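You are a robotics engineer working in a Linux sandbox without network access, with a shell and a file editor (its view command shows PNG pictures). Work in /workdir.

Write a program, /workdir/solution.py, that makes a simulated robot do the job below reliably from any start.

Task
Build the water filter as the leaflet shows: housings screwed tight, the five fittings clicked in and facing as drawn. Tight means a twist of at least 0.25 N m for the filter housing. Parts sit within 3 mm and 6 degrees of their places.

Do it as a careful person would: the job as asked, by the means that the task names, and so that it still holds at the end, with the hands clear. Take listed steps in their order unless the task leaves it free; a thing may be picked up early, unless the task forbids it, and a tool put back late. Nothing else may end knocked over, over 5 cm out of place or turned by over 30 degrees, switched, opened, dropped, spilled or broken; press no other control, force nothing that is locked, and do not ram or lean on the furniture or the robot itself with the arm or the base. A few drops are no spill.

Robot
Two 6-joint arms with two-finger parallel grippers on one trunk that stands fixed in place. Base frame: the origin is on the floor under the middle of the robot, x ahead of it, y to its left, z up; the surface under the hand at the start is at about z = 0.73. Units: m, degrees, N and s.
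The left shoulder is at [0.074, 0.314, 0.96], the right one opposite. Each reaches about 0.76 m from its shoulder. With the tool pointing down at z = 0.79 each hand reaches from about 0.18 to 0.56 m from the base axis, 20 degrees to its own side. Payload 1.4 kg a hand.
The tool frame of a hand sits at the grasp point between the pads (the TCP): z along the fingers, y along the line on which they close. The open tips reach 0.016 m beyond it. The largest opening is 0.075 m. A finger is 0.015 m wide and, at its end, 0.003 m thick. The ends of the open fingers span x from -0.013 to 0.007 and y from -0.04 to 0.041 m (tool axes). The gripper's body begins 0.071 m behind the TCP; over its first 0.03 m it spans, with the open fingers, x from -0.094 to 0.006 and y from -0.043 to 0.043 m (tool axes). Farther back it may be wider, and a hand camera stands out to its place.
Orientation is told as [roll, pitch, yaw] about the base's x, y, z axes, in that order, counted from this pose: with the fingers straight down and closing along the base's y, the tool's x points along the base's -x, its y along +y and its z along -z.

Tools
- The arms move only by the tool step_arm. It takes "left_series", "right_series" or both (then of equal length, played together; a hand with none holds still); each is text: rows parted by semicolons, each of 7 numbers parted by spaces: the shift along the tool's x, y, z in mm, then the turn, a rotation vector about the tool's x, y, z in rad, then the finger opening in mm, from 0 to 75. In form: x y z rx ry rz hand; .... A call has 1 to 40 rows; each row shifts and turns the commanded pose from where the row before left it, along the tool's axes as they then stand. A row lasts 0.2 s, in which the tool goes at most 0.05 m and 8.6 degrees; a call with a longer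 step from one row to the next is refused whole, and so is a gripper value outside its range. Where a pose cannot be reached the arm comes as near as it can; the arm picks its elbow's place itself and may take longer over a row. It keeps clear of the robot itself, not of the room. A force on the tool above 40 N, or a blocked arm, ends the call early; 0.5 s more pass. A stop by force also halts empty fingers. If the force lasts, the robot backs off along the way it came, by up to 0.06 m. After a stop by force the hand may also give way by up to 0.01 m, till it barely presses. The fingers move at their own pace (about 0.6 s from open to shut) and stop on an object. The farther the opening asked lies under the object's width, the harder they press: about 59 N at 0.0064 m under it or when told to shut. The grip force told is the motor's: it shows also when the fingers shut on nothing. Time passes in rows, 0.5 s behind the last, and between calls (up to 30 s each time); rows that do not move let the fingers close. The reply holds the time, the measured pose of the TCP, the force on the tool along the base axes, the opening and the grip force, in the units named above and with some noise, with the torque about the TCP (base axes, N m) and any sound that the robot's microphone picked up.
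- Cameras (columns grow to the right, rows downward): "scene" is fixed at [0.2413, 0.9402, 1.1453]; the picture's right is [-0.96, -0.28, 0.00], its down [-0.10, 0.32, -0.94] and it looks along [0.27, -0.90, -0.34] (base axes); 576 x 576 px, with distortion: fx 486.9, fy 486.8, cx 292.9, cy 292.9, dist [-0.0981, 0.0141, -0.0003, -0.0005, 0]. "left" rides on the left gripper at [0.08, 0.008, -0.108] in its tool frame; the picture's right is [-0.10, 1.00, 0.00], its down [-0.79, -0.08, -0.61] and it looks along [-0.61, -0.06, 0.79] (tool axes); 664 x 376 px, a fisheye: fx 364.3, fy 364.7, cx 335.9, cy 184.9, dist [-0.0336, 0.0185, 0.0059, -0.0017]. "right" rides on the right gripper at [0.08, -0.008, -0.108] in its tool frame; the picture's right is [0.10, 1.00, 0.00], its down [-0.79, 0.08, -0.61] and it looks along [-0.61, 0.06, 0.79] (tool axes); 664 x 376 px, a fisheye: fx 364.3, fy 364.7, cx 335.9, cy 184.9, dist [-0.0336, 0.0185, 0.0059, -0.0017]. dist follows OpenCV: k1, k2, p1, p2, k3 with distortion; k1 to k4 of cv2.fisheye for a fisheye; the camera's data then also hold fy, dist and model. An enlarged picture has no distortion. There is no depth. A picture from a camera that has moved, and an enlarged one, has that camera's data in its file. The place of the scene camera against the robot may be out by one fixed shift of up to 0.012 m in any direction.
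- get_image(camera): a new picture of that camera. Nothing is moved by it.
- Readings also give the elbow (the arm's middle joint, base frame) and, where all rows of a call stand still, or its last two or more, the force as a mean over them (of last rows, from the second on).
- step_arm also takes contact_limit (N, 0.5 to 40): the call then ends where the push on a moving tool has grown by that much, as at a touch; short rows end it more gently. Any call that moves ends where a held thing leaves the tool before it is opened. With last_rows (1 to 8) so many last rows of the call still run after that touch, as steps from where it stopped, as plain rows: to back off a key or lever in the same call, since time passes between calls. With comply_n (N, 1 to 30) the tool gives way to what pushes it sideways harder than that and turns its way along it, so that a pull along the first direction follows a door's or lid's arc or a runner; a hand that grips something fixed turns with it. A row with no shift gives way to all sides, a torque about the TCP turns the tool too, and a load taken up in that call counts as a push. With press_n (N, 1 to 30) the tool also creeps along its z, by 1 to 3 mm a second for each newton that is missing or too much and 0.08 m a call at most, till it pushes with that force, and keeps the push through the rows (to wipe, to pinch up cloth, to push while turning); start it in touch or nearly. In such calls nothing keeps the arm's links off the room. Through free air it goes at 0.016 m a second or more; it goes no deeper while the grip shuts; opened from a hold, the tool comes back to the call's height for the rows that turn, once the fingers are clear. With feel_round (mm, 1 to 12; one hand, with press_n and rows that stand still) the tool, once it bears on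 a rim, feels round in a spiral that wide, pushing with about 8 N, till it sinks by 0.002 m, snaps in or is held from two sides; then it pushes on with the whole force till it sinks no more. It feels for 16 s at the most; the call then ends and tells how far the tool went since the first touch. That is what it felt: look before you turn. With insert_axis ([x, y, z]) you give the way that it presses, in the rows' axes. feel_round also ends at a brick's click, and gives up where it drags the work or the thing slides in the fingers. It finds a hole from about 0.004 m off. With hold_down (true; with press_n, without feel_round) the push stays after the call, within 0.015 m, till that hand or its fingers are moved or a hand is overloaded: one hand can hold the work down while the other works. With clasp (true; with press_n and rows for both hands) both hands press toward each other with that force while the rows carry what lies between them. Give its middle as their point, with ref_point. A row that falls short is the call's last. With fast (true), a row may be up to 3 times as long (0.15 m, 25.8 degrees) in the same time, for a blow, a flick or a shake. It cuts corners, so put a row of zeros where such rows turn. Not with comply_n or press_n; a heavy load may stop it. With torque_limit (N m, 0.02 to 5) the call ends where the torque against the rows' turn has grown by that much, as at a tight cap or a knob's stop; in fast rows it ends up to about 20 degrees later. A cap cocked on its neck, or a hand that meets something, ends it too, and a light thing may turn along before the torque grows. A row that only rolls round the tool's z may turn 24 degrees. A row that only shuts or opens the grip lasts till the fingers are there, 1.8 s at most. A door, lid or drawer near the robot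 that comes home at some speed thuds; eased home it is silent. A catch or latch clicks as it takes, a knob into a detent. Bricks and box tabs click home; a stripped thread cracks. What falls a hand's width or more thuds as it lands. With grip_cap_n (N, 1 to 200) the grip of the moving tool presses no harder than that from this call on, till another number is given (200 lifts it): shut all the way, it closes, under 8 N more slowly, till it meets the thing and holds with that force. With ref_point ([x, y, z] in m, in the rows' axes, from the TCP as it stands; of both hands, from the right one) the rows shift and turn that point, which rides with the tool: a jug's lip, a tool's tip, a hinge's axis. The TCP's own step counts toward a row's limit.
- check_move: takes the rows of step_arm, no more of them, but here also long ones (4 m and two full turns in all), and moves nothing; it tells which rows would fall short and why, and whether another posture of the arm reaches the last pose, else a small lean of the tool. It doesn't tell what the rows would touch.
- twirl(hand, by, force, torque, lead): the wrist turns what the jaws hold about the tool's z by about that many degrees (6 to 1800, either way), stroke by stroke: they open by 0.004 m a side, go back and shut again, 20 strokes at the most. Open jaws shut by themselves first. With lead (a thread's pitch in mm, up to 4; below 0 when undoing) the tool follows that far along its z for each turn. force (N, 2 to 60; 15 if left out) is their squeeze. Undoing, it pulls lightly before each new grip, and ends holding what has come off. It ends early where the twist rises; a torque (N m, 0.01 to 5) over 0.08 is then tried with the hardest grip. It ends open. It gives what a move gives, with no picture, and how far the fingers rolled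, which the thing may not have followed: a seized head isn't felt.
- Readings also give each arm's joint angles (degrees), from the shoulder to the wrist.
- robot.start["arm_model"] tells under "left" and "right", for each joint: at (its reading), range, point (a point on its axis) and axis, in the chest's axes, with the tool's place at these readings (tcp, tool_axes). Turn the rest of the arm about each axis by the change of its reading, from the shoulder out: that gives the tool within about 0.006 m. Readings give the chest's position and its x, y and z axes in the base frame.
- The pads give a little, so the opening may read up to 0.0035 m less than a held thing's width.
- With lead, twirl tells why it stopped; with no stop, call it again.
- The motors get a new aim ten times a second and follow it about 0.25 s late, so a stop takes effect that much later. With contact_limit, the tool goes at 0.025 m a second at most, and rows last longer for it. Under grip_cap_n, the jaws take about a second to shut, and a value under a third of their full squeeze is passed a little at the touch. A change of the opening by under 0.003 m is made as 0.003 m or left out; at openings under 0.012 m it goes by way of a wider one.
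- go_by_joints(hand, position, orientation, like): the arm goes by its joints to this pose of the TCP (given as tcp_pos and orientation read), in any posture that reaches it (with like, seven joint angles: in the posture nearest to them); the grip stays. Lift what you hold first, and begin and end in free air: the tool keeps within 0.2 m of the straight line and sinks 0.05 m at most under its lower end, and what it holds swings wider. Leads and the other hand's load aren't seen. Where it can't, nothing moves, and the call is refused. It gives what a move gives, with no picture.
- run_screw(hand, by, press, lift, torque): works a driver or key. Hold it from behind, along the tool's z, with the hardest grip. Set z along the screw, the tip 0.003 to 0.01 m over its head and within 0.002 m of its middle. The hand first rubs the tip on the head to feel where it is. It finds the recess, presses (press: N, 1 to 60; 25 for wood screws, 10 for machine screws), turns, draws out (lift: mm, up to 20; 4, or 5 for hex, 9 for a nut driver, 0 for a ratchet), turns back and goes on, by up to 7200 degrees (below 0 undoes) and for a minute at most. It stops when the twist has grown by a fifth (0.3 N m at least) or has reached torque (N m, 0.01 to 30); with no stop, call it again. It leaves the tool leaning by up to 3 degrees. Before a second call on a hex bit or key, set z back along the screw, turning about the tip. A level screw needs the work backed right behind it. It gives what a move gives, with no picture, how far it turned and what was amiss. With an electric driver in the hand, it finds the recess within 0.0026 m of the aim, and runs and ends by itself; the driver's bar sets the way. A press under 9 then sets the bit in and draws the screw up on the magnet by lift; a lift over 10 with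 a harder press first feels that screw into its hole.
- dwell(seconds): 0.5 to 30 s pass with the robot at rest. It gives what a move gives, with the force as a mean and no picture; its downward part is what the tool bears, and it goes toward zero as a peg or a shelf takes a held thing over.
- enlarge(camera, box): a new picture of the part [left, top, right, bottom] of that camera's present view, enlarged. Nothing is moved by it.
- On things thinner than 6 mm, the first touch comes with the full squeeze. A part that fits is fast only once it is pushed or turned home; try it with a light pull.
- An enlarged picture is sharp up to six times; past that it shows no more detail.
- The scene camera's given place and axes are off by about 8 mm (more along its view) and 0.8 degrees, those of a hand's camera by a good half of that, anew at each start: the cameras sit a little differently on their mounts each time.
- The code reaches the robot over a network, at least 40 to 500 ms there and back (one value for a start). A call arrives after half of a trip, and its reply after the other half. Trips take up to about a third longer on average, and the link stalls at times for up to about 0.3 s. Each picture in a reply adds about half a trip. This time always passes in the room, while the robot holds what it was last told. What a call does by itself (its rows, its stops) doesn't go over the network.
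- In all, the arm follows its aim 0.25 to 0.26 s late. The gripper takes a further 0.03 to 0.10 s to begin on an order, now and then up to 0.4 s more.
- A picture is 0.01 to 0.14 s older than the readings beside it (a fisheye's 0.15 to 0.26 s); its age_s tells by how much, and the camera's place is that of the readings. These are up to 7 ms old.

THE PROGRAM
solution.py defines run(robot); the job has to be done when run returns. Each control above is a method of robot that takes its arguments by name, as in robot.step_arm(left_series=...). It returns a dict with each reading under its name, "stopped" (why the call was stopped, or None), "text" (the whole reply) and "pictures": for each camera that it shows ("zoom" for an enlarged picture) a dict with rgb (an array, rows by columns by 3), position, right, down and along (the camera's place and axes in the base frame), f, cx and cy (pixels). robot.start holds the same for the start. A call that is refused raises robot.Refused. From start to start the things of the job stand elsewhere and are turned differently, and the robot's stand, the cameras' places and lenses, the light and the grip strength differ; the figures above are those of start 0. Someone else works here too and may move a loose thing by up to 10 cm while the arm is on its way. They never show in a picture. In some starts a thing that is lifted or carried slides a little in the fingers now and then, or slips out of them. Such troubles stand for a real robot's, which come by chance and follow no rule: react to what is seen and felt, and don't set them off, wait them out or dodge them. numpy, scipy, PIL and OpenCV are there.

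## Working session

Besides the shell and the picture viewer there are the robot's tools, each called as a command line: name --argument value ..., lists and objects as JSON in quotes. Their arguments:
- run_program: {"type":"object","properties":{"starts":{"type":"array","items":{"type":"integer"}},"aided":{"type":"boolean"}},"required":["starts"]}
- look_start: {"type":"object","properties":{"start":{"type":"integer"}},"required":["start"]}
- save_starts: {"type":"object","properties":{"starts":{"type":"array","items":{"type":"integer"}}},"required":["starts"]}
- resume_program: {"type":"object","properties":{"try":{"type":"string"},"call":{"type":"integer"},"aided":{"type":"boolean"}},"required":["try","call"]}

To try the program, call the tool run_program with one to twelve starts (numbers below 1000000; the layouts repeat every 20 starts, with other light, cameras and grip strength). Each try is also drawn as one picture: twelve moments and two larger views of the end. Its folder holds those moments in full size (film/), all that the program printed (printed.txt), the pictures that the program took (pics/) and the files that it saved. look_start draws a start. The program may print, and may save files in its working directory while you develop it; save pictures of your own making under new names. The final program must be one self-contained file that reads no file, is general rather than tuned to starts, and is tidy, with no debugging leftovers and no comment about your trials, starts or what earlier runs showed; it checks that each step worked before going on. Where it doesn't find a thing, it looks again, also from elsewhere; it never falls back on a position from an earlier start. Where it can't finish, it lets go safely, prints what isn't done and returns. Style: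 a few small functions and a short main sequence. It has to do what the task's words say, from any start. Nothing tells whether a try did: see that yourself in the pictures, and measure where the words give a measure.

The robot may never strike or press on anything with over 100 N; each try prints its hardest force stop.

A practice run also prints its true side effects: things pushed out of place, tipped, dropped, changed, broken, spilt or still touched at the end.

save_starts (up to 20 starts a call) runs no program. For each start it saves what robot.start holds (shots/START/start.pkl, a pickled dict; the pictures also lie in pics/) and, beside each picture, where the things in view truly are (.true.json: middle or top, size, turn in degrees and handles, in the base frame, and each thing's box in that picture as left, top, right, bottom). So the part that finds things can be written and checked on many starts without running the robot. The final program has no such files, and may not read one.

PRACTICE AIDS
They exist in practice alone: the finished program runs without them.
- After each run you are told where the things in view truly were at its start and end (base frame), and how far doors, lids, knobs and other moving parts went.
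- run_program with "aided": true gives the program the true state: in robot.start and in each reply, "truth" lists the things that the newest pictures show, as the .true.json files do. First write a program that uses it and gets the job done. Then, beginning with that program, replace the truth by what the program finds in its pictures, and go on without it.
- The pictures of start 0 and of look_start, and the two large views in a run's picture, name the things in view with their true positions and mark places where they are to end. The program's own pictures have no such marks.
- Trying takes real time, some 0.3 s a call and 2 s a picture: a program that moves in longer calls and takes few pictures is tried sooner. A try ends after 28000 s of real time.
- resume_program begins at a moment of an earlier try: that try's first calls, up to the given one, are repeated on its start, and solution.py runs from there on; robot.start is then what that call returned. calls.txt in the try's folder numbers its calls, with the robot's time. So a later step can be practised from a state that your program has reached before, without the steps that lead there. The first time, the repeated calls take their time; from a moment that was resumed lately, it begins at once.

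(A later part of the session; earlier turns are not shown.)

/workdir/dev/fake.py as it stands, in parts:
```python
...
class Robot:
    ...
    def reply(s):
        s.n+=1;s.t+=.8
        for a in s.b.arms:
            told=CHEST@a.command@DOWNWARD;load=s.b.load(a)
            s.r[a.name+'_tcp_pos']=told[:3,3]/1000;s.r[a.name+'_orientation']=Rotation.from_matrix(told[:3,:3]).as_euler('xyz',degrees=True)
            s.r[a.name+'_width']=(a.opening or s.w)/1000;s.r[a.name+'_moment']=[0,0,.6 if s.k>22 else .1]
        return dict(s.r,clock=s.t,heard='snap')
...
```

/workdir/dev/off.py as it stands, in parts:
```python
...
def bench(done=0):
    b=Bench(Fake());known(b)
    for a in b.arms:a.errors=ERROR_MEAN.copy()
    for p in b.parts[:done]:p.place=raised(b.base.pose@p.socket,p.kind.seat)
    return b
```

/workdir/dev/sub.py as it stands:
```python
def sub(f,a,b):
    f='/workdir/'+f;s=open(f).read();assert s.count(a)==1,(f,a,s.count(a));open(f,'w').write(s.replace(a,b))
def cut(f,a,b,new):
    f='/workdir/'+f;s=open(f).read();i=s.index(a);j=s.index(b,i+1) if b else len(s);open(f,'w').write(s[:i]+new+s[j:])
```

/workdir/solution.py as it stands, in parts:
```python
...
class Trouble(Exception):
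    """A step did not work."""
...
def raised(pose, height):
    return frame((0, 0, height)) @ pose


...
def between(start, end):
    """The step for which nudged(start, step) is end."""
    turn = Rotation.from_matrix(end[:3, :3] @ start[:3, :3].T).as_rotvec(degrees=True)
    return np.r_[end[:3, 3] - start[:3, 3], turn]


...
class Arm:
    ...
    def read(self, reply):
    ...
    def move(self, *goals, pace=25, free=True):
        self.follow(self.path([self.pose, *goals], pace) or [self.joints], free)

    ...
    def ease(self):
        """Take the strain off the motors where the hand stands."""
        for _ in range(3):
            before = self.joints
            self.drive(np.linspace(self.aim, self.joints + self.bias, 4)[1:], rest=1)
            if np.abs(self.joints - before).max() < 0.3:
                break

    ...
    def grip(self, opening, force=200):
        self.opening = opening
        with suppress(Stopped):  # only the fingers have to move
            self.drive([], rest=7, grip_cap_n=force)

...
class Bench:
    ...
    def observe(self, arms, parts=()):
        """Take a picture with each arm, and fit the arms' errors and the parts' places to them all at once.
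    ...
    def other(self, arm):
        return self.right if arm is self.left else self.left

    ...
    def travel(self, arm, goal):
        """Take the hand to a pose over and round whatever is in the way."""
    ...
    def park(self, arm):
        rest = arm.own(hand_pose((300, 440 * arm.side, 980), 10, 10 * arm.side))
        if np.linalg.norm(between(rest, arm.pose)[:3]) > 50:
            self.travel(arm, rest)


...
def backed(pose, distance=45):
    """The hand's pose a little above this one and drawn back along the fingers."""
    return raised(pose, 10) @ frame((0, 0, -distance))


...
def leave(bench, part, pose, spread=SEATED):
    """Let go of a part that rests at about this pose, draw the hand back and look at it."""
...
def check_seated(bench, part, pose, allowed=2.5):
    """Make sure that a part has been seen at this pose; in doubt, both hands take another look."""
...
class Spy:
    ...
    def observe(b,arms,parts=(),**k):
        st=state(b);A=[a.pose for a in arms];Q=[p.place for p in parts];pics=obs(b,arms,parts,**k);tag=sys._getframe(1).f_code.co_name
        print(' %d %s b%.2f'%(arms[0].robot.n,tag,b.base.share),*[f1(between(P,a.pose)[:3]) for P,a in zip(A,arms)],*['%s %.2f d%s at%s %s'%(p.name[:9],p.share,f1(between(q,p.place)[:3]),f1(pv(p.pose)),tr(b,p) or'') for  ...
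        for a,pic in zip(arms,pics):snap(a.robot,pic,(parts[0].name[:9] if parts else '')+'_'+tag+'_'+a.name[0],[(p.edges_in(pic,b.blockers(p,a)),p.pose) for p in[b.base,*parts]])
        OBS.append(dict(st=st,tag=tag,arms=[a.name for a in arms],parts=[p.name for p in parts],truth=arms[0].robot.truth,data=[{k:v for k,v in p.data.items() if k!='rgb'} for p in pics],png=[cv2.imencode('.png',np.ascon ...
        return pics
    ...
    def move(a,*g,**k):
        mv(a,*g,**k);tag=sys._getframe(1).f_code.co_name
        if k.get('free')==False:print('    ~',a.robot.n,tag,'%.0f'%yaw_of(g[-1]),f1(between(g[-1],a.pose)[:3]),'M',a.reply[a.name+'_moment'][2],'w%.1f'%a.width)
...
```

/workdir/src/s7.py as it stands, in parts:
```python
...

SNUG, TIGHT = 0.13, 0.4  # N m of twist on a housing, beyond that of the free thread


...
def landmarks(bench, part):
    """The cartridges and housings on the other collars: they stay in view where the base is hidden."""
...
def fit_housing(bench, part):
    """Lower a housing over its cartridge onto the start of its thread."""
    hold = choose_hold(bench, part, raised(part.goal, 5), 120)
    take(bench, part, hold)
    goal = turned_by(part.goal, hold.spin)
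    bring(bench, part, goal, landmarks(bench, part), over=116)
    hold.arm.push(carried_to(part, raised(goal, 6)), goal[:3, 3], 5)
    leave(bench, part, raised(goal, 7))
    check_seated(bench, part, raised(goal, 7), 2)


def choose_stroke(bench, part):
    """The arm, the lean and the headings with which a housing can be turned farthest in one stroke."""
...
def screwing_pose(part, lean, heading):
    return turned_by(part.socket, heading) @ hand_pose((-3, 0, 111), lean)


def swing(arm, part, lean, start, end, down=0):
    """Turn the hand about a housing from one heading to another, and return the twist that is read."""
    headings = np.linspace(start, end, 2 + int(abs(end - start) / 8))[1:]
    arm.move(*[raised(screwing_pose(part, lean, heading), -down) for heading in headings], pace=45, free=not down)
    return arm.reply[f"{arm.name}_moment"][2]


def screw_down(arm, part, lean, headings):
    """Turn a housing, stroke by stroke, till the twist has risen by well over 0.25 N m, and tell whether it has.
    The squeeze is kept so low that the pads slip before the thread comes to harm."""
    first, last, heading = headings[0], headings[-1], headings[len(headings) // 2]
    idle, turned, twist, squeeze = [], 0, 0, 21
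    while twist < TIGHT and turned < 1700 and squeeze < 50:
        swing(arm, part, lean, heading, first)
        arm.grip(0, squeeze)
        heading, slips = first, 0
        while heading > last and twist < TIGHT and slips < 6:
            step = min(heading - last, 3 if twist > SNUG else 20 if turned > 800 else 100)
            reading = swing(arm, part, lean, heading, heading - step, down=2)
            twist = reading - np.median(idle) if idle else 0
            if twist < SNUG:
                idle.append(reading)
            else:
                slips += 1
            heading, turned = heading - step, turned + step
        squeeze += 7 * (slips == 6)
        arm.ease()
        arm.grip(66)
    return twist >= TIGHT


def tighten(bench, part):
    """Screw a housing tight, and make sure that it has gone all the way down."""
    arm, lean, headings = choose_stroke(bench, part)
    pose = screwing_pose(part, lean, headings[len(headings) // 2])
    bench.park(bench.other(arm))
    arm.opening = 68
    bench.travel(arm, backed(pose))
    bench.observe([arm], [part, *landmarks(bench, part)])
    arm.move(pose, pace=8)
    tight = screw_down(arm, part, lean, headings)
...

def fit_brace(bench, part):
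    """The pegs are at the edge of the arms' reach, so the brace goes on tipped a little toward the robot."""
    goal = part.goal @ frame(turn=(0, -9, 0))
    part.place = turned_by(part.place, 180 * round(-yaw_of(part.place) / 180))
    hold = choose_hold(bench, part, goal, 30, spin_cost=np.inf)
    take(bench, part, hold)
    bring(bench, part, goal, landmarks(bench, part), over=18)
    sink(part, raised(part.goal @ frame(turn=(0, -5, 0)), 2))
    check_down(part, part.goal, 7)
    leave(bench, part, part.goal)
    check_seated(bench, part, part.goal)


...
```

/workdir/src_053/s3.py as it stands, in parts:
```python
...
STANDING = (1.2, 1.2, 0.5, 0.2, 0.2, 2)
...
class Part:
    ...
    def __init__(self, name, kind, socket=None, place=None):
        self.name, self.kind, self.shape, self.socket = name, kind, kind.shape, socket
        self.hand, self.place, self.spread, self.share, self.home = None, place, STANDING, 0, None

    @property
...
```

```bash
cd /workdir; export OMP_NUM_THREADS=1; python - <<'E'
exec(open('dev/sub.py').read())
cut('src/s7.py','def swing(arm','def fit_brace(','''def swing(arm, part, lean, start, end, down=0):
    """Turn the hand about a housing from one heading to another, and return how far aside it ends."""
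    poses = [screwing_pose(part, lean, heading) for heading in np.linspace(start, end, 2 + int(abs(end - start) / 8))]
    arm.move(*[raised(pose, -down) for pose in poses[1:]], pace=45, free=not down)
    return between(poses[-1], arm.pose)[:2]


def screw_down(arm, part, lean, headings):
    """Turn a housing, stroke by stroke, till the twist has risen by well over 0.25 N m, and tell whether it has.
    The squeeze is raised only when the pads slip or roll off to one side, so that the thread comes to no harm."""
    first, last, heading = headings[0], headings[-1], headings[len(headings) // 2]
    idle, easy, tight, squeeze, limit = [IDLE], 0, False, 21, part.screwed + 1700
    while not tight and part.screwed < limit and squeeze < 50:
        swing(arm, part, lean, heading, first)
        arm.grip(0, squeeze)
        heading, slips, aside = first, 0, between(screwing_pose(part, lean, first), arm.pose)[:2]
        while heading > last and not tight and slips < 6:
            step = min(heading - last, 3 if easy < 4 else 20 if part.screwed > 800 else 100)
            rolled = np.linalg.norm(swing(arm, part, lean, heading, heading - step, down=2) - aside) > 7
            reading = arm.reply[f"{arm.name}_moment"][2]
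            twist, heading, part.screwed = reading - np.median(idle), heading - step, part.screwed + step
            if rolled or twist > SNUG:
                easy, slips, tight = 0, 6 if rolled else slips + 1, twist > TIGHT and not rolled
            else:
                easy, idle = easy + 1, idle + [reading]
        squeeze += 7 * (slips == 6)
        arm.ease()
        arm.grip(66)
    return tight


def tighten(bench, part):
    """Screw a housing tight, and make sure that it has gone all the way down."""
    part.place = raised(part.goal, max(0, THREAD - PITCH * part.screwed / 360))
    arm, lean, headings = choose_stroke(bench, part)
    pose = screwing_pose(part, lean, headings[len(headings) // 2])
    bench.park(bench.other(arm))
    arm.opening = 68
    bench.travel(arm, backed(pose))
    bench.observe([arm], [part, *landmarks(bench, part)])
    arm.move(pose, pace=8)
    tight = screw_down(arm, part, lean, headings)
    arm.move(backed(arm.pose), pace=8)
    part.place = part.goal
    bench.observe([arm], [part, *landmarks(bench, part)])
    if not tight:
        raise Trouble(f"the {part.name} does not get tight")
    check_seated(bench, part, part.goal)


''')
sub('src/s7.py','''SNUG, TIGHT = 0.13, 0.4  # N m of twist on a housing, beyond that of the free thread
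''','''THREAD, PITCH = 7, 2.4  # how far a housing is screwed down in all, and with each turn
IDLE = 0.08  # N m: about the twist that is read while it runs freely
SNUG, TIGHT = 0.13, 0.4  # N m of twist beyond that
''')
sub('src/s7.py','''    leave(bench, part, raised(goal, 7))
    check_seated(bench, part, raised(goal, 7), 2)''','''    leave(bench, part, raised(goal, THREAD))
    check_seated(bench, part, raised(goal, THREAD), 2)''')
sub('src/s3.py','''        self.hand, self.place, self.spread, self.share, self.home = None, place, STANDING, 0, None
''','''        self.hand, self.place, self.spread, self.home = None, place, STANDING, None
        self.share, self.screwed = 0, 0  # of its edges, as last seen; degrees on its thread
''')
E
dev/mk.sh; grep -n "def carry_on" -A22 solution.py; grep -n "def state" -A8 solution.py;  grep -n "def load(b" -A14 solution.py
```

```text
1798:def carry_on(robot):
1799-    b,P,steps=auto(robot)
1800-    for s,*p in steps[:globals().get('NSTEPS')]:
1801-        try:do(b,s,*p)
1802-        except Trouble as t:print('GAVE UP',t);clear_hands(b)
1803-    clear_hands(b)
1804-import sys,functools
1805-SPY=[];OBS=[]
1806-def _wrap():
1807-    global press_ring,feel_facing,_obs,choose_hold,choose_stroke,do,locate,find_base,run,_run
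1808-    _obs=obs=Bench.observe
1809-    def observe(b,arms,parts=(),**k):
1810-        st=state(b);A=[a.pose for a in arms];Q=[p.place for p in parts];pics=obs(b,arms,parts,**k);tag=sys._getframe(1).f_code.co_name
1811-        print(' %d %s b%.2f'%(arms[0].robot.n,tag,b.base.share),*[f1(between(P,a.pose)[:3]) for P,a in zip(A,arms)],*['%s %.2f d%s at%s %s'%(p.name[:9],p.share,f1(between(q,p.place)[:3]),f1(pv(p.pose)),tr(b,p) or'') for p,q in list(zip(parts,Q))[:1]],*['%.2f'%p.share for p in parts[1:]],'w%.1f'%arms[0].width)
1812-        for a,pic in zip(arms,pics):snap(a.robot,pic,(parts[0].name[:9] if parts else '')+'_'+tag+'_'+a.name[0],[(p.edges_in(pic,b.blockers(p,a)),p.pose) for p in[b.base,*parts]])
1813-        OBS.append(dict(st=st,tag=tag,arms=[a.name for a in arms],parts=[p.name for p in parts],truth=arms[0].robot.truth,data=[{k:v for k,v in p.data.items() if k!='rgb'} for p in pics],png=[cv2.imencode('.png',np.ascontiguousarray(p.data['rgb']))[1] for p in pics],after=state(b)))
1814-        return pics
1815-    Bench.observe=observe
1816-    mv=Arm.move
1817-    def move(a,*g,**k):
1818-        mv(a,*g,**k);tag=sys._getframe(1).f_code.co_name
1819-        if k.get('free')==False:print('    ~',a.robot.n,tag,'%.0f'%yaw_of(g[-1]),f1(between(g[-1],a.pose)[:3]),'M',a.reply[a.name+'_moment'][2],'w%.1f'%a.width)
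1820-    Arm.move=move
1767:def state(b):
1768-    r=b.left.robot
1769-    return dict(arms=[{k:v for k,v in a.__dict__.items() if k not in('robot','lens','reply','picture','sounds')} for a in b.arms],parts={p.name:{k:(v.name if isinstance(v,Arm) else v) for k,v in p.__dict__.items() if k not in('kind','shape')} for p in b.parts},n=r.n)
1770-def load(b,path):
1771-    st=pickle.load(open('/workdir/runs/'+path,'rb'));P=known(b);b.left.robot.n=st['n']
1772-    for a,d in zip(b.arms,st['arms']):a.__dict__.update(d);a.weight=weight_levers(a.joints,a.side)
1773-    if 'base' in st:
1774-        for a in b.arms:a.errors=a.errors-np.r_[O,np.zeros(21)];a.adrift=False;a.placed=a is b.left
1775-        for n,d in st['parts'].items():
1770:def load(b,path):
1771-    st=pickle.load(open('/workdir/runs/'+path,'rb'));P=known(b);b.left.robot.n=st['n']
1772-    for a,d in zip(b.arms,st['arms']):a.__dict__.update(d);a.weight=weight_levers(a.joints,a.side)
1773-    if 'base' in st:
1774-        for a in b.arms:a.errors=a.errors-np.r_[O,np.zeros(21)];a.adrift=False;a.placed=a is b.left
1775-        for n,d in st['parts'].items():
1776-            if n[:3] in('rin','cap','sed','car','res'):
1777-                p=P[n[:-1]+' %d'%(int(n[-1])+1) if n[-1].isdigit() else n+' cartridge'];p.place=frame(-O)@d['place'] if n[:3]!='rin' else p.goal;p.spread=SEATED
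1778-        return P
1779-    for p in b.parts:
1780-        p.__dict__.update(st['parts'][p.name])
1781-        if p.hand:p.hand=getattr(b,p.hand)
1782-    return P
1783-TN={'tap':'spout','rin':'sealing','sed':'sediment','car':'carbon','res':'resin','cap':'cap','hou':'housing','bra':'brace','gau':'gauge','dra':'drain','elb':'elbow','val':'valve'}
1784-def tr(b,part):return truth(b.left.robot,TN[part.name[:3]],part.pose[:3,3]+O)
```

```bash
cd /workdir; export OMP_NUM_THREADS=1; python - <<'E'
exec(open('dev/sub.py').read())
sub('src/s7.py','''        squeeze += 7 * (slips == 6)
''','''        squeeze = squeeze + 7 * (slips == 6) if easy < 4 else 21
''')
E
echo "NSTEPS=5" > dev/e28.py; cat dev/mk.sh; dev/mk.sh dev/e28.py; grep -n "def auto" -A14 solution.py; grep -n "def tighten\|STEP" runs/054_start84/out.txt | sed -n 11,12p; sed -n 300,304p runs/054_start84/calls.txt | cut -c1-150
```

```text
#!/bin/bash
cd /workdir; cat src/s[1-9].py dev/hooks.py dev/common.py dev/trace.py "$@" > solution.py; OMP_NUM_THREADS=1 python3 -c "import solution"
1787:def auto(robot):
1788-    import glob,re
1789-    c=[]
1790-    for f in glob.glob('/workdir/runs/*/out.txt'):
1791-        for tag,t in re.findall(r'STEP (\S+) call \d+ t(\d+)',open(f).read()):
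1792-            if abs(int(t)-robot.start['clock'])<2.5:
1793-                p=f.split('/')[-2]+'/state_%s.pkl'%tag;st=pickle.load(open('/workdir/runs/'+p,'rb'))
1794-                c.append((sum(np.abs(d['joints']-np.delete(robot.start[d['name']+'_joint angles'],2)).sum() for d in st['arms']),p,tag))
1795-    e,p,tag=min(c);print('RESUME',p,'%.1f'%e);b=Bench(robot);P=load(b,p)
1796-    steps=steps_of_the_leaflet(P);k=['%s_%s'%(s.__name__,q.name.replace(' ','')) for s,q,*_ in steps].index(tag)
1797-    return b,P,steps[k:]
1798-def carry_on(robot):
1799-    b,P,steps=auto(robot)
1800-    for s,*p in steps[:globals().get('NSTEPS')]:
1801-        try:do(b,s,*p)
126:STEP fit_housing_housing1 call 271 t640 cpu126
137:STEP tighten_housing1 call 302 t718 cpu136
300 716.3 s step_arm
301 716.5 s get_image
302 717.7 s step_arm
303 724.8 s step_arm
304 728.1 s step_arm
```

resume_program --try "054_start84" --call 302 --aided true

```text
start 84: the program ran to its end; ended at 1684 s after 382 calls; force stops 0; side effects: none; picture: runs/055_start84/film.png
truly, at the start (base frame, m): sealing ring middle [0.395, 0.267, 0.755], turned -90.0 degrees; sediment cartridge middle [0.595, 0.345, 0.796], turned -90.0 degrees; centring cap middle [0.495, 0.265, 0.752], turned -90.0 degrees; sealing ring middle [0.395, 0.345, 0.755], turned -90.0 degrees; carbon cartridge middle [0.595, 0.425, 0.796], turned -90.0 degrees; centring cap middle [0.495, 0.345, 0.752], turned -90.0 degrees; sealing ring middle [0.395, 0.423, 0.755], turned -90.0 degrees; resin cartridge middle [0.595, 0.265, 0.796], turned -90.0 degrees; centring cap middle [0.495, 0.425, 0.752], turned -90.0 degrees; top brace middle [0.38, 0.055, 0.751], turned -90.0 degrees; filter housing middle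 [0.595, -0.155, 0.811], turned -90.0 degrees; filter housing middle [0.595, -0.24, 0.811], turned -90.0 degrees; filter housing middle [0.595, -0.325, 0.811], turned -90.0 degrees; inlet elbow middle [0.385, -0.32, 0.77], turned -90.0 degrees; pressure gauge middle [0.385, -0.265, 0.766], turned -90.0 degrees; drain stopper middle [0.385, -0.14, 0.763], turned -90.0 degrees
truly, at the end (base frame, m): sealing ring middle [0.568, 0.14, 0.777], turned -126.0 degrees; sealing ring middle [0.567, 0.055, 0.777], turned -122.0 degrees; sealing ring middle [0.568, -0.03, 0.777], turned -134.0 degrees; resin cartridge middle [0.567, -0.03, 0.826], turned -111.0 degrees; top brace middle [0.38, 0.055, 0.751], turned -90.0 degrees; filter housing middle [0.567, 0.055, 0.846], turned -21.0 degrees; filter housing middle [0.567, -0.03, 0.846], turned -104.0 degrees; filter housing middle [0.568, 0.14, 0.846], turned -39.0 degrees; inlet elbow middle [0.385, -0.32, 0.77], turned -90.0 degrees; pressure gauge middle [0.385, -0.265, 0.766], turned -90.0 degrees; drain stopper middle [0.385, -0.14, 0.763], turned -90.0 degrees; valve knob middle [0.385, -0.2, 0.766], turned -90.0 degrees; swan-neck spout middle [0.478, -0.206, 0.825], turned -93.0 degrees
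```

```bash
cd /workdir; grep -v "^    rub\|^    push\|bring\|enter\|eye" runs/055_start84/out.txt | cut -c1-130 | head -150
```

```text
RESUME 054_start84/state_tighten_housing1.pkl 1.0
STEP tighten_housing1 call 303 t719 cpu1
STROKE left 46 35 -65
 306 tighten b0.97 [0.7 -0.4 0.6] housing 1 0.72 d[0.1 0.2 0.3] at[34.6 85.2 12.3 0.2 0.7 0.0] T34,85,78/-31.0/0 0.92 0.98 w68.0
    ~ 310 swing 32 [-0.7 0.0 4.0] M 0.08 w54.0
    ~ 311 swing 29 [-1.0 0.6 4.0] M 0.09 w54.0
    ~ 312 swing 26 [-0.9 0.6 3.7] M 0.11 w54.0
    ~ 313 swing 23 [-0.9 0.4 3.6] M 0.1 w53.9
    ~ 314 swing -65 [-1.0 0.4 2.2] M 0.09 w53.9
    ~ 319 swing -65 [-0.8 -0.4 3.0] M 0.06 w54.5
    ~ 324 swing -65 [-0.6 -1.1 -0.5] M 0.13 w54.0
    ~ 329 swing -65 [-0.8 -0.3 -0.3] M 0.01 w54.4
    ~ 334 swing -65 [-1.1 0.3 0.4] M 0.08 w54.3
    ~ 339 swing -65 [-0.2 -1.1 2.1] M 0.1 w54.2
    ~ 344 swing -65 [-1.2 0.9 -0.5] M 0.07 w54.5
    ~ 350 swing -65 [-0.8 -0.3 0.1] M 0.14 w54.0
    ~ 355 swing -65 [-0.8 -0.1 1.3] M 0.1 w54.6
    ~ 360 swing 15 [-0.3 1.0 1.6] M 0.06 w53.9
    ~ 361 swing -5 [-0.8 0.3 1.1] M 0.11 w53.8
    ~ 362 swing -25 [-1.1 0.2 0.1] M 0.1 w53.8
    ~ 363 swing -45 [-1.0 0.3 0.1] M 0.06 w53.8
    ~ 364 swing -65 [-0.8 -0.3 0.5] M -0.02 w53.8
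    ~ 369 swing 15 [-0.2 1.3 4.3] M 0.07 w54.5
    ~ 370 swing -5 [-0.3 0.7 3.4] M 0.09 w54.5
    ~ 371 swing -25 [-0.7 0.4 2.5] M 0.1 w54.5
    ~ 372 swing -45 [-1.1 -0.5 2.4] M 0.18 w54.5
    ~ 373 swing -65 [1.2 -3.5 2.8] M 0.38 w54.0
    ~ 379 swing 32 [0.6 0.7 1.8] M 0.12 w54.0
    ~ 380 swing 29 [1.6 2.1 1.8] M 0.47 w53.8
    ~ 381 swing 26 [2.6 2.5 1.7] M 0.35 w53.8
    ~ 382 swing 23 [2.3 2.0 1.3] M 0.4 w54.0
    ~ 383 swing 20 [3.6 2.5 1.1] M 0.47 w54.3
    ~ 384 swing 17 [4.5 2.2 1.2] M 0.5 w54.4
 388 tighten b0.00 [-0.2 -0.7 0.0] housing 1 0.63 d[-0.0 0.0 -0.3] at[34.5 85.0 4.7 -0.4 0.3 -0.0] T34,85,71/-39.0/0 1.00 0.61 w66
STEP fit_housing_housing2 call 389 t952 cpu3
HOLD housing 2 right z 94 lean 62 head -30 spin 80 mark -9.9
 392 seize b0.00 [-0.4 0.3 -1.5] housing 2 0.82 d[-0.1 -0.4 0.2] at[62.4 -210.6 -30.1 0.0 0.4 -0.0] T62,-210,36/-90.0/0 w74.6
 400 take b0.00 [-0.0 -0.0 -0.0] housing 2 0.92 d[0.2 -1.0 -0.4] at[58.6 -210.1 3.8 0.3 2.5 0.4] T62,-210,70/-90.0/1 w54.1
 423 leave b0.00 [1.0 -0.6 0.6] housing 2 0.79 d[-0.2 -0.0 1.1] at[34.3 -0.0 13.1 0.1 0.8 80.0] T34,0,78/-11.0/0 w68.1
STEP tighten_housing2 call 424 t1040 cpu12
STROKE right 58 80 -10
 427 tighten b0.00 [-0.4 0.3 -0.2] housing 2 0.86 d[0.2 -0.2 0.1] at[34.7 -0.2 12.1 -0.9 1.5 -0.0] T34,0,78/-11.0/0 0.83 0.00 w68.
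    ~ 431 swing 77 [1.3 0.4 8.7] M 0.06 w53.9
    ~ 432 swing 74 [0.9 0.3 8.5] M 0.1 w53.8
    ~ 433 swing 71 [0.7 0.3 8.2] M 0.11 w53.8
    ~ 434 swing 68 [0.9 0.3 8.1] M 0.11 w53.8
    ~ 435 swing -10 [2.6 -0.5 8.0] M 0.06 w53.8
    ~ 440 swing -10 [2.4 -1.2 8.0] M 0.08 w53.8
    ~ 445 swing -10 [3.0 -0.7 5.7] M 0.12 w53.8
    ~ 450 swing -10 [0.9 0.5 4.3] M 0.13 w53.8
    ~ 455 swing -10 [1.3 -0.9 0.2] M 0.08 w53.8
    ~ 461 swing -10 [1.0 -0.1 1.7] M 0.1 w53.8
    ~ 467 swing -10 [0.7 0.0 0.1] M 0.12 w53.8
    ~ 473 swing -10 [0.2 -0.3 0.2] M 0.14 w53.8
    ~ 479 swing -10 [0.5 -0.4 0.9] M 0.1 w53.9
    ~ 486 swing 60 [-0.5 -1.7 -1.3] M 0.1 w53.8
    ~ 487 swing 40 [-0.6 -1.3 -1.6] M 0.11 w53.8
    ~ 488 swing 20 [-0.4 -0.9 -1.5] M 0.08 w53.8
    ~ 489 swing -0 [-0.0 -1.0 -1.5] M 0.08 w53.8
    ~ 490 swing -10 [0.4 -0.5 -1.1] M 0.12 w53.8
    ~ 495 swing 60 [-0.3 -1.7 -0.9] M 0.05 w53.8
    ~ 496 swing 40 [-0.5 -1.8 -1.5] M 0.1 w53.8
    ~ 497 swing 20 [-0.2 -1.6 -1.7] M 0.11 w53.8
    ~ 498 swing -0 [-0.2 -0.8 -1.1] M 0.1 w53.8
    ~ 499 swing -10 [-0.2 -0.3 -1.0] M 0.09 w53.8
    ~ 505 swing 60 [-0.3 -1.5 1.3] M 0.08 w53.9
    ~ 506 swing 40 [-0.4 -1.6 0.8] M 0.08 w53.9
    ~ 507 swing 20 [-0.3 -1.4 0.8] M 0.1 w53.9
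    ~ 508 swing -0 [-0.3 -0.4 1.2] M 0.06 w53.9
    ~ 509 swing -10 [0.4 -0.3 1.5] M 0.09 w53.9
    ~ 514 swing 60 [1.1 -0.4 -0.0] M 0.34 w54.5
    ~ 515 swing 57 [1.4 0.6 0.2] M 0.42 w54.5
    ~ 516 swing 54 [1.3 0.7 -0.1] M 0.24 w54.4
    ~ 517 swing 51 [2.6 1.5 -0.0] M 0.32 w54.1
    ~ 518 swing 48 [3.3 2.0 0.0] M 0.34 w53.7
    ~ 519 swing 45 [2.9 1.1 -0.4] M 0.47 w53.7
    ~ 524 swing 77 [0.4 -1.6 1.9] M 0.32 w54.3
    ~ 525 swing 74 [0.6 -0.3 2.1] M 0.28 w54.1
    ~ 526 swing 71 [0.9 0.9 1.7] M 0.3 w53.8
    ~ 527 swing 68 [1.4 1.3 1.4] M 0.48 w53.7
    ~ 528 swing 65 [1.4 0.6 1.4] M 0.5 w53.9
    ~ 529 swing 62 [1.3 -0.5 1.4] M 0.63 w54.1
 533 tighten b1.00 [-0.6 0.9 -0.4] housing 2 0.88 d[-0.3 -0.1 -0.3] at[34.2 -0.1 4.7 -0.6 0.6 -0.0] T34,0,71/-21.0/0 0.93 0.00 w66
STEP fit_housing_housing3 call 534 t1314 cpu15
HOLD housing 3 right z 94 lean 55 head 40 spin 0 mark -2.8
 536 seize b0.89 [0.3 -1.6 -0.8] housing 3 0.85 d[0.9 1.6 0.2] at[63.1 -294.2 -30.0 -0.5 0.7 -0.0] T62,-295,36/-90.0/0 w74.1
 542 take b0.86 [0.0 0.9 -0.3] housing 3 0.87 d[-1.5 -1.6 -0.9] at[52.5 -293.3 0.7 -1.2 2.0 -0.0] T54,-294,66/-90.0/2 w54.0
 565 leave b0.90 [0.1 2.1 0.4] housing 3 0.77 d[-0.2 -0.3 0.2] at[34.3 -85.3 12.2 -0.2 0.6 -0.0] T34,-85,78/-94.0/0 w68.5
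STEP tighten_housing3 call 566 t1389 cpu23
STROKE right 46 75 -10
 569 tighten b0.62 [0.5 -0.2 0.6] housing 3 0.68 d[0.1 -0.4 -0.2] at[34.6 -85.4 11.8 -0.2 1.1 -0.0] T34,-85,78/-94.0/0 0.79 0.84 w
    ~ 573 swing 72 [-0.0 -0.2 8.6] M 0.09 w54.6
    ~ 574 swing 69 [0.0 -0.3 8.4] M 0.08 w54.6
    ~ 575 swing 66 [-0.5 -0.5 8.1] M 0.1 w54.6
    ~ 576 swing 63 [-0.4 -0.7 7.7] M 0.1 w54.6
    ~ 577 swing -10 [0.6 -1.4 7.7] M 0.08 w54.6
    ~ 582 swing -10 [2.3 -2.3 5.0] M 0.04 w54.4
    ~ 587 swing -10 [0.9 -1.8 0.4] M 0.1 w53.8
    ~ 593 swing -10 [1.4 -1.4 3.5] M 0.05 w54.3
    ~ 599 swing -10 [1.0 -2.0 2.7] M 0.06 w54.6
    ~ 605 swing -10 [1.2 -1.3 4.1] M 0.05 w54.5
    ~ 611 swing -10 [0.9 -1.6 -0.6] M 0.06 w53.8
    ~ 616 swing -10 [0.4 -1.7 -0.7] M 0.08 w54.1
    ~ 622 swing -10 [-0.5 -1.3 -0.9] M 0.1 w54.5
    ~ 628 swing -10 [-0.2 -1.4 -0.0] M 0.09 w54.5
    ~ 633 swing 55 [-0.7 -0.4 2.3] M 0.09 w54.1
    ~ 634 swing 35 [-0.5 -1.0 1.5] M 0.08 w54.1
    ~ 635 swing 15 [-0.0 -1.4 2.0] M 0.1 w54.0
    ~ 636 swing -5 [0.4 -1.5 2.2] M 0.08 w54.0
    ~ 637 swing -10 [0.5 -1.6 2.6] M 0.12 w54.0
    ~ 642 swing 55 [0.0 0.1 5.1] M 0.1 w54.0
    ~ 643 swing 35 [0.3 -0.7 4.5] M 0.07 w54.0
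    ~ 644 swing 15 [0.8 -1.2 4.6] M 0.13 w54.0
    ~ 645 swing -5 [1.4 -1.7 5.0] M 0.07 w54.0
    ~ 646 swing -10 [1.5 -1.6 5.2] M 0.05 w54.0
    ~ 651 swing 55 [-0.5 -0.7 1.0] M 0.08 w54.5
    ~ 652 swing 35 [-0.4 -1.1 0.1] M 0.08 w54.5
    ~ 653 swing 15 [-0.2 -1.1 0.3] M 0.08 w54.5
    ~ 654 swing -5 [-1.3 -1.7 1.3] M 0.26 w54.4
    ~ 655 swing -8 [0.9 -1.4 1.1] M 0.23 w54.0
    ~ 656 swing -10 [1.6 -1.7 1.1] M 0.31 w53.8
    ~ 661 swing 72 [-0.2 -0.9 -1.3] M 0.3 w54.4
    ~ 662 swing 69 [0.1 -0.5 -1.3] M 0.4 w54.5
    ~ 663 swing 66 [-0.8 -1.7 -1.4] M 0.36 w54.5
    ~ 664 swing 63 [-0.4 -0.4 -1.5] M 0.34 w54.5
    ~ 665 swing 60 [0.6 0.9 -1.9] M 0.26 w54.3
    ~ 666 swing 57 [1.3 2.0 -1.6] M 0.25 w53.8
    ~ 671 swing 72 [-0.0 -0.1 0.2] M 0.47 w53.9
    ~ 672 swing 69 [0.0 -0.4 -0.2] M 0.71 w54.0
 676 tighten b0.91 [1.2 -1.2 -0.5] housing 3 0.74 d[-0.1 -0.3 -0.4] at[34.4 -85.3 4.6 -0.6 0.4 -0.0] T34,-85,71/-104.0/0 0.74 0.86
END t1684 cpu26
```

```bash
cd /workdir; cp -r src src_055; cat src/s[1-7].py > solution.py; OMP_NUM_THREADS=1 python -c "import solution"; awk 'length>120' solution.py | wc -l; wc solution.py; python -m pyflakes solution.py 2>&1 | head
```

```text
0
 1725 10519 83768 solution.py
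python3.13: No module named pyflakes
```

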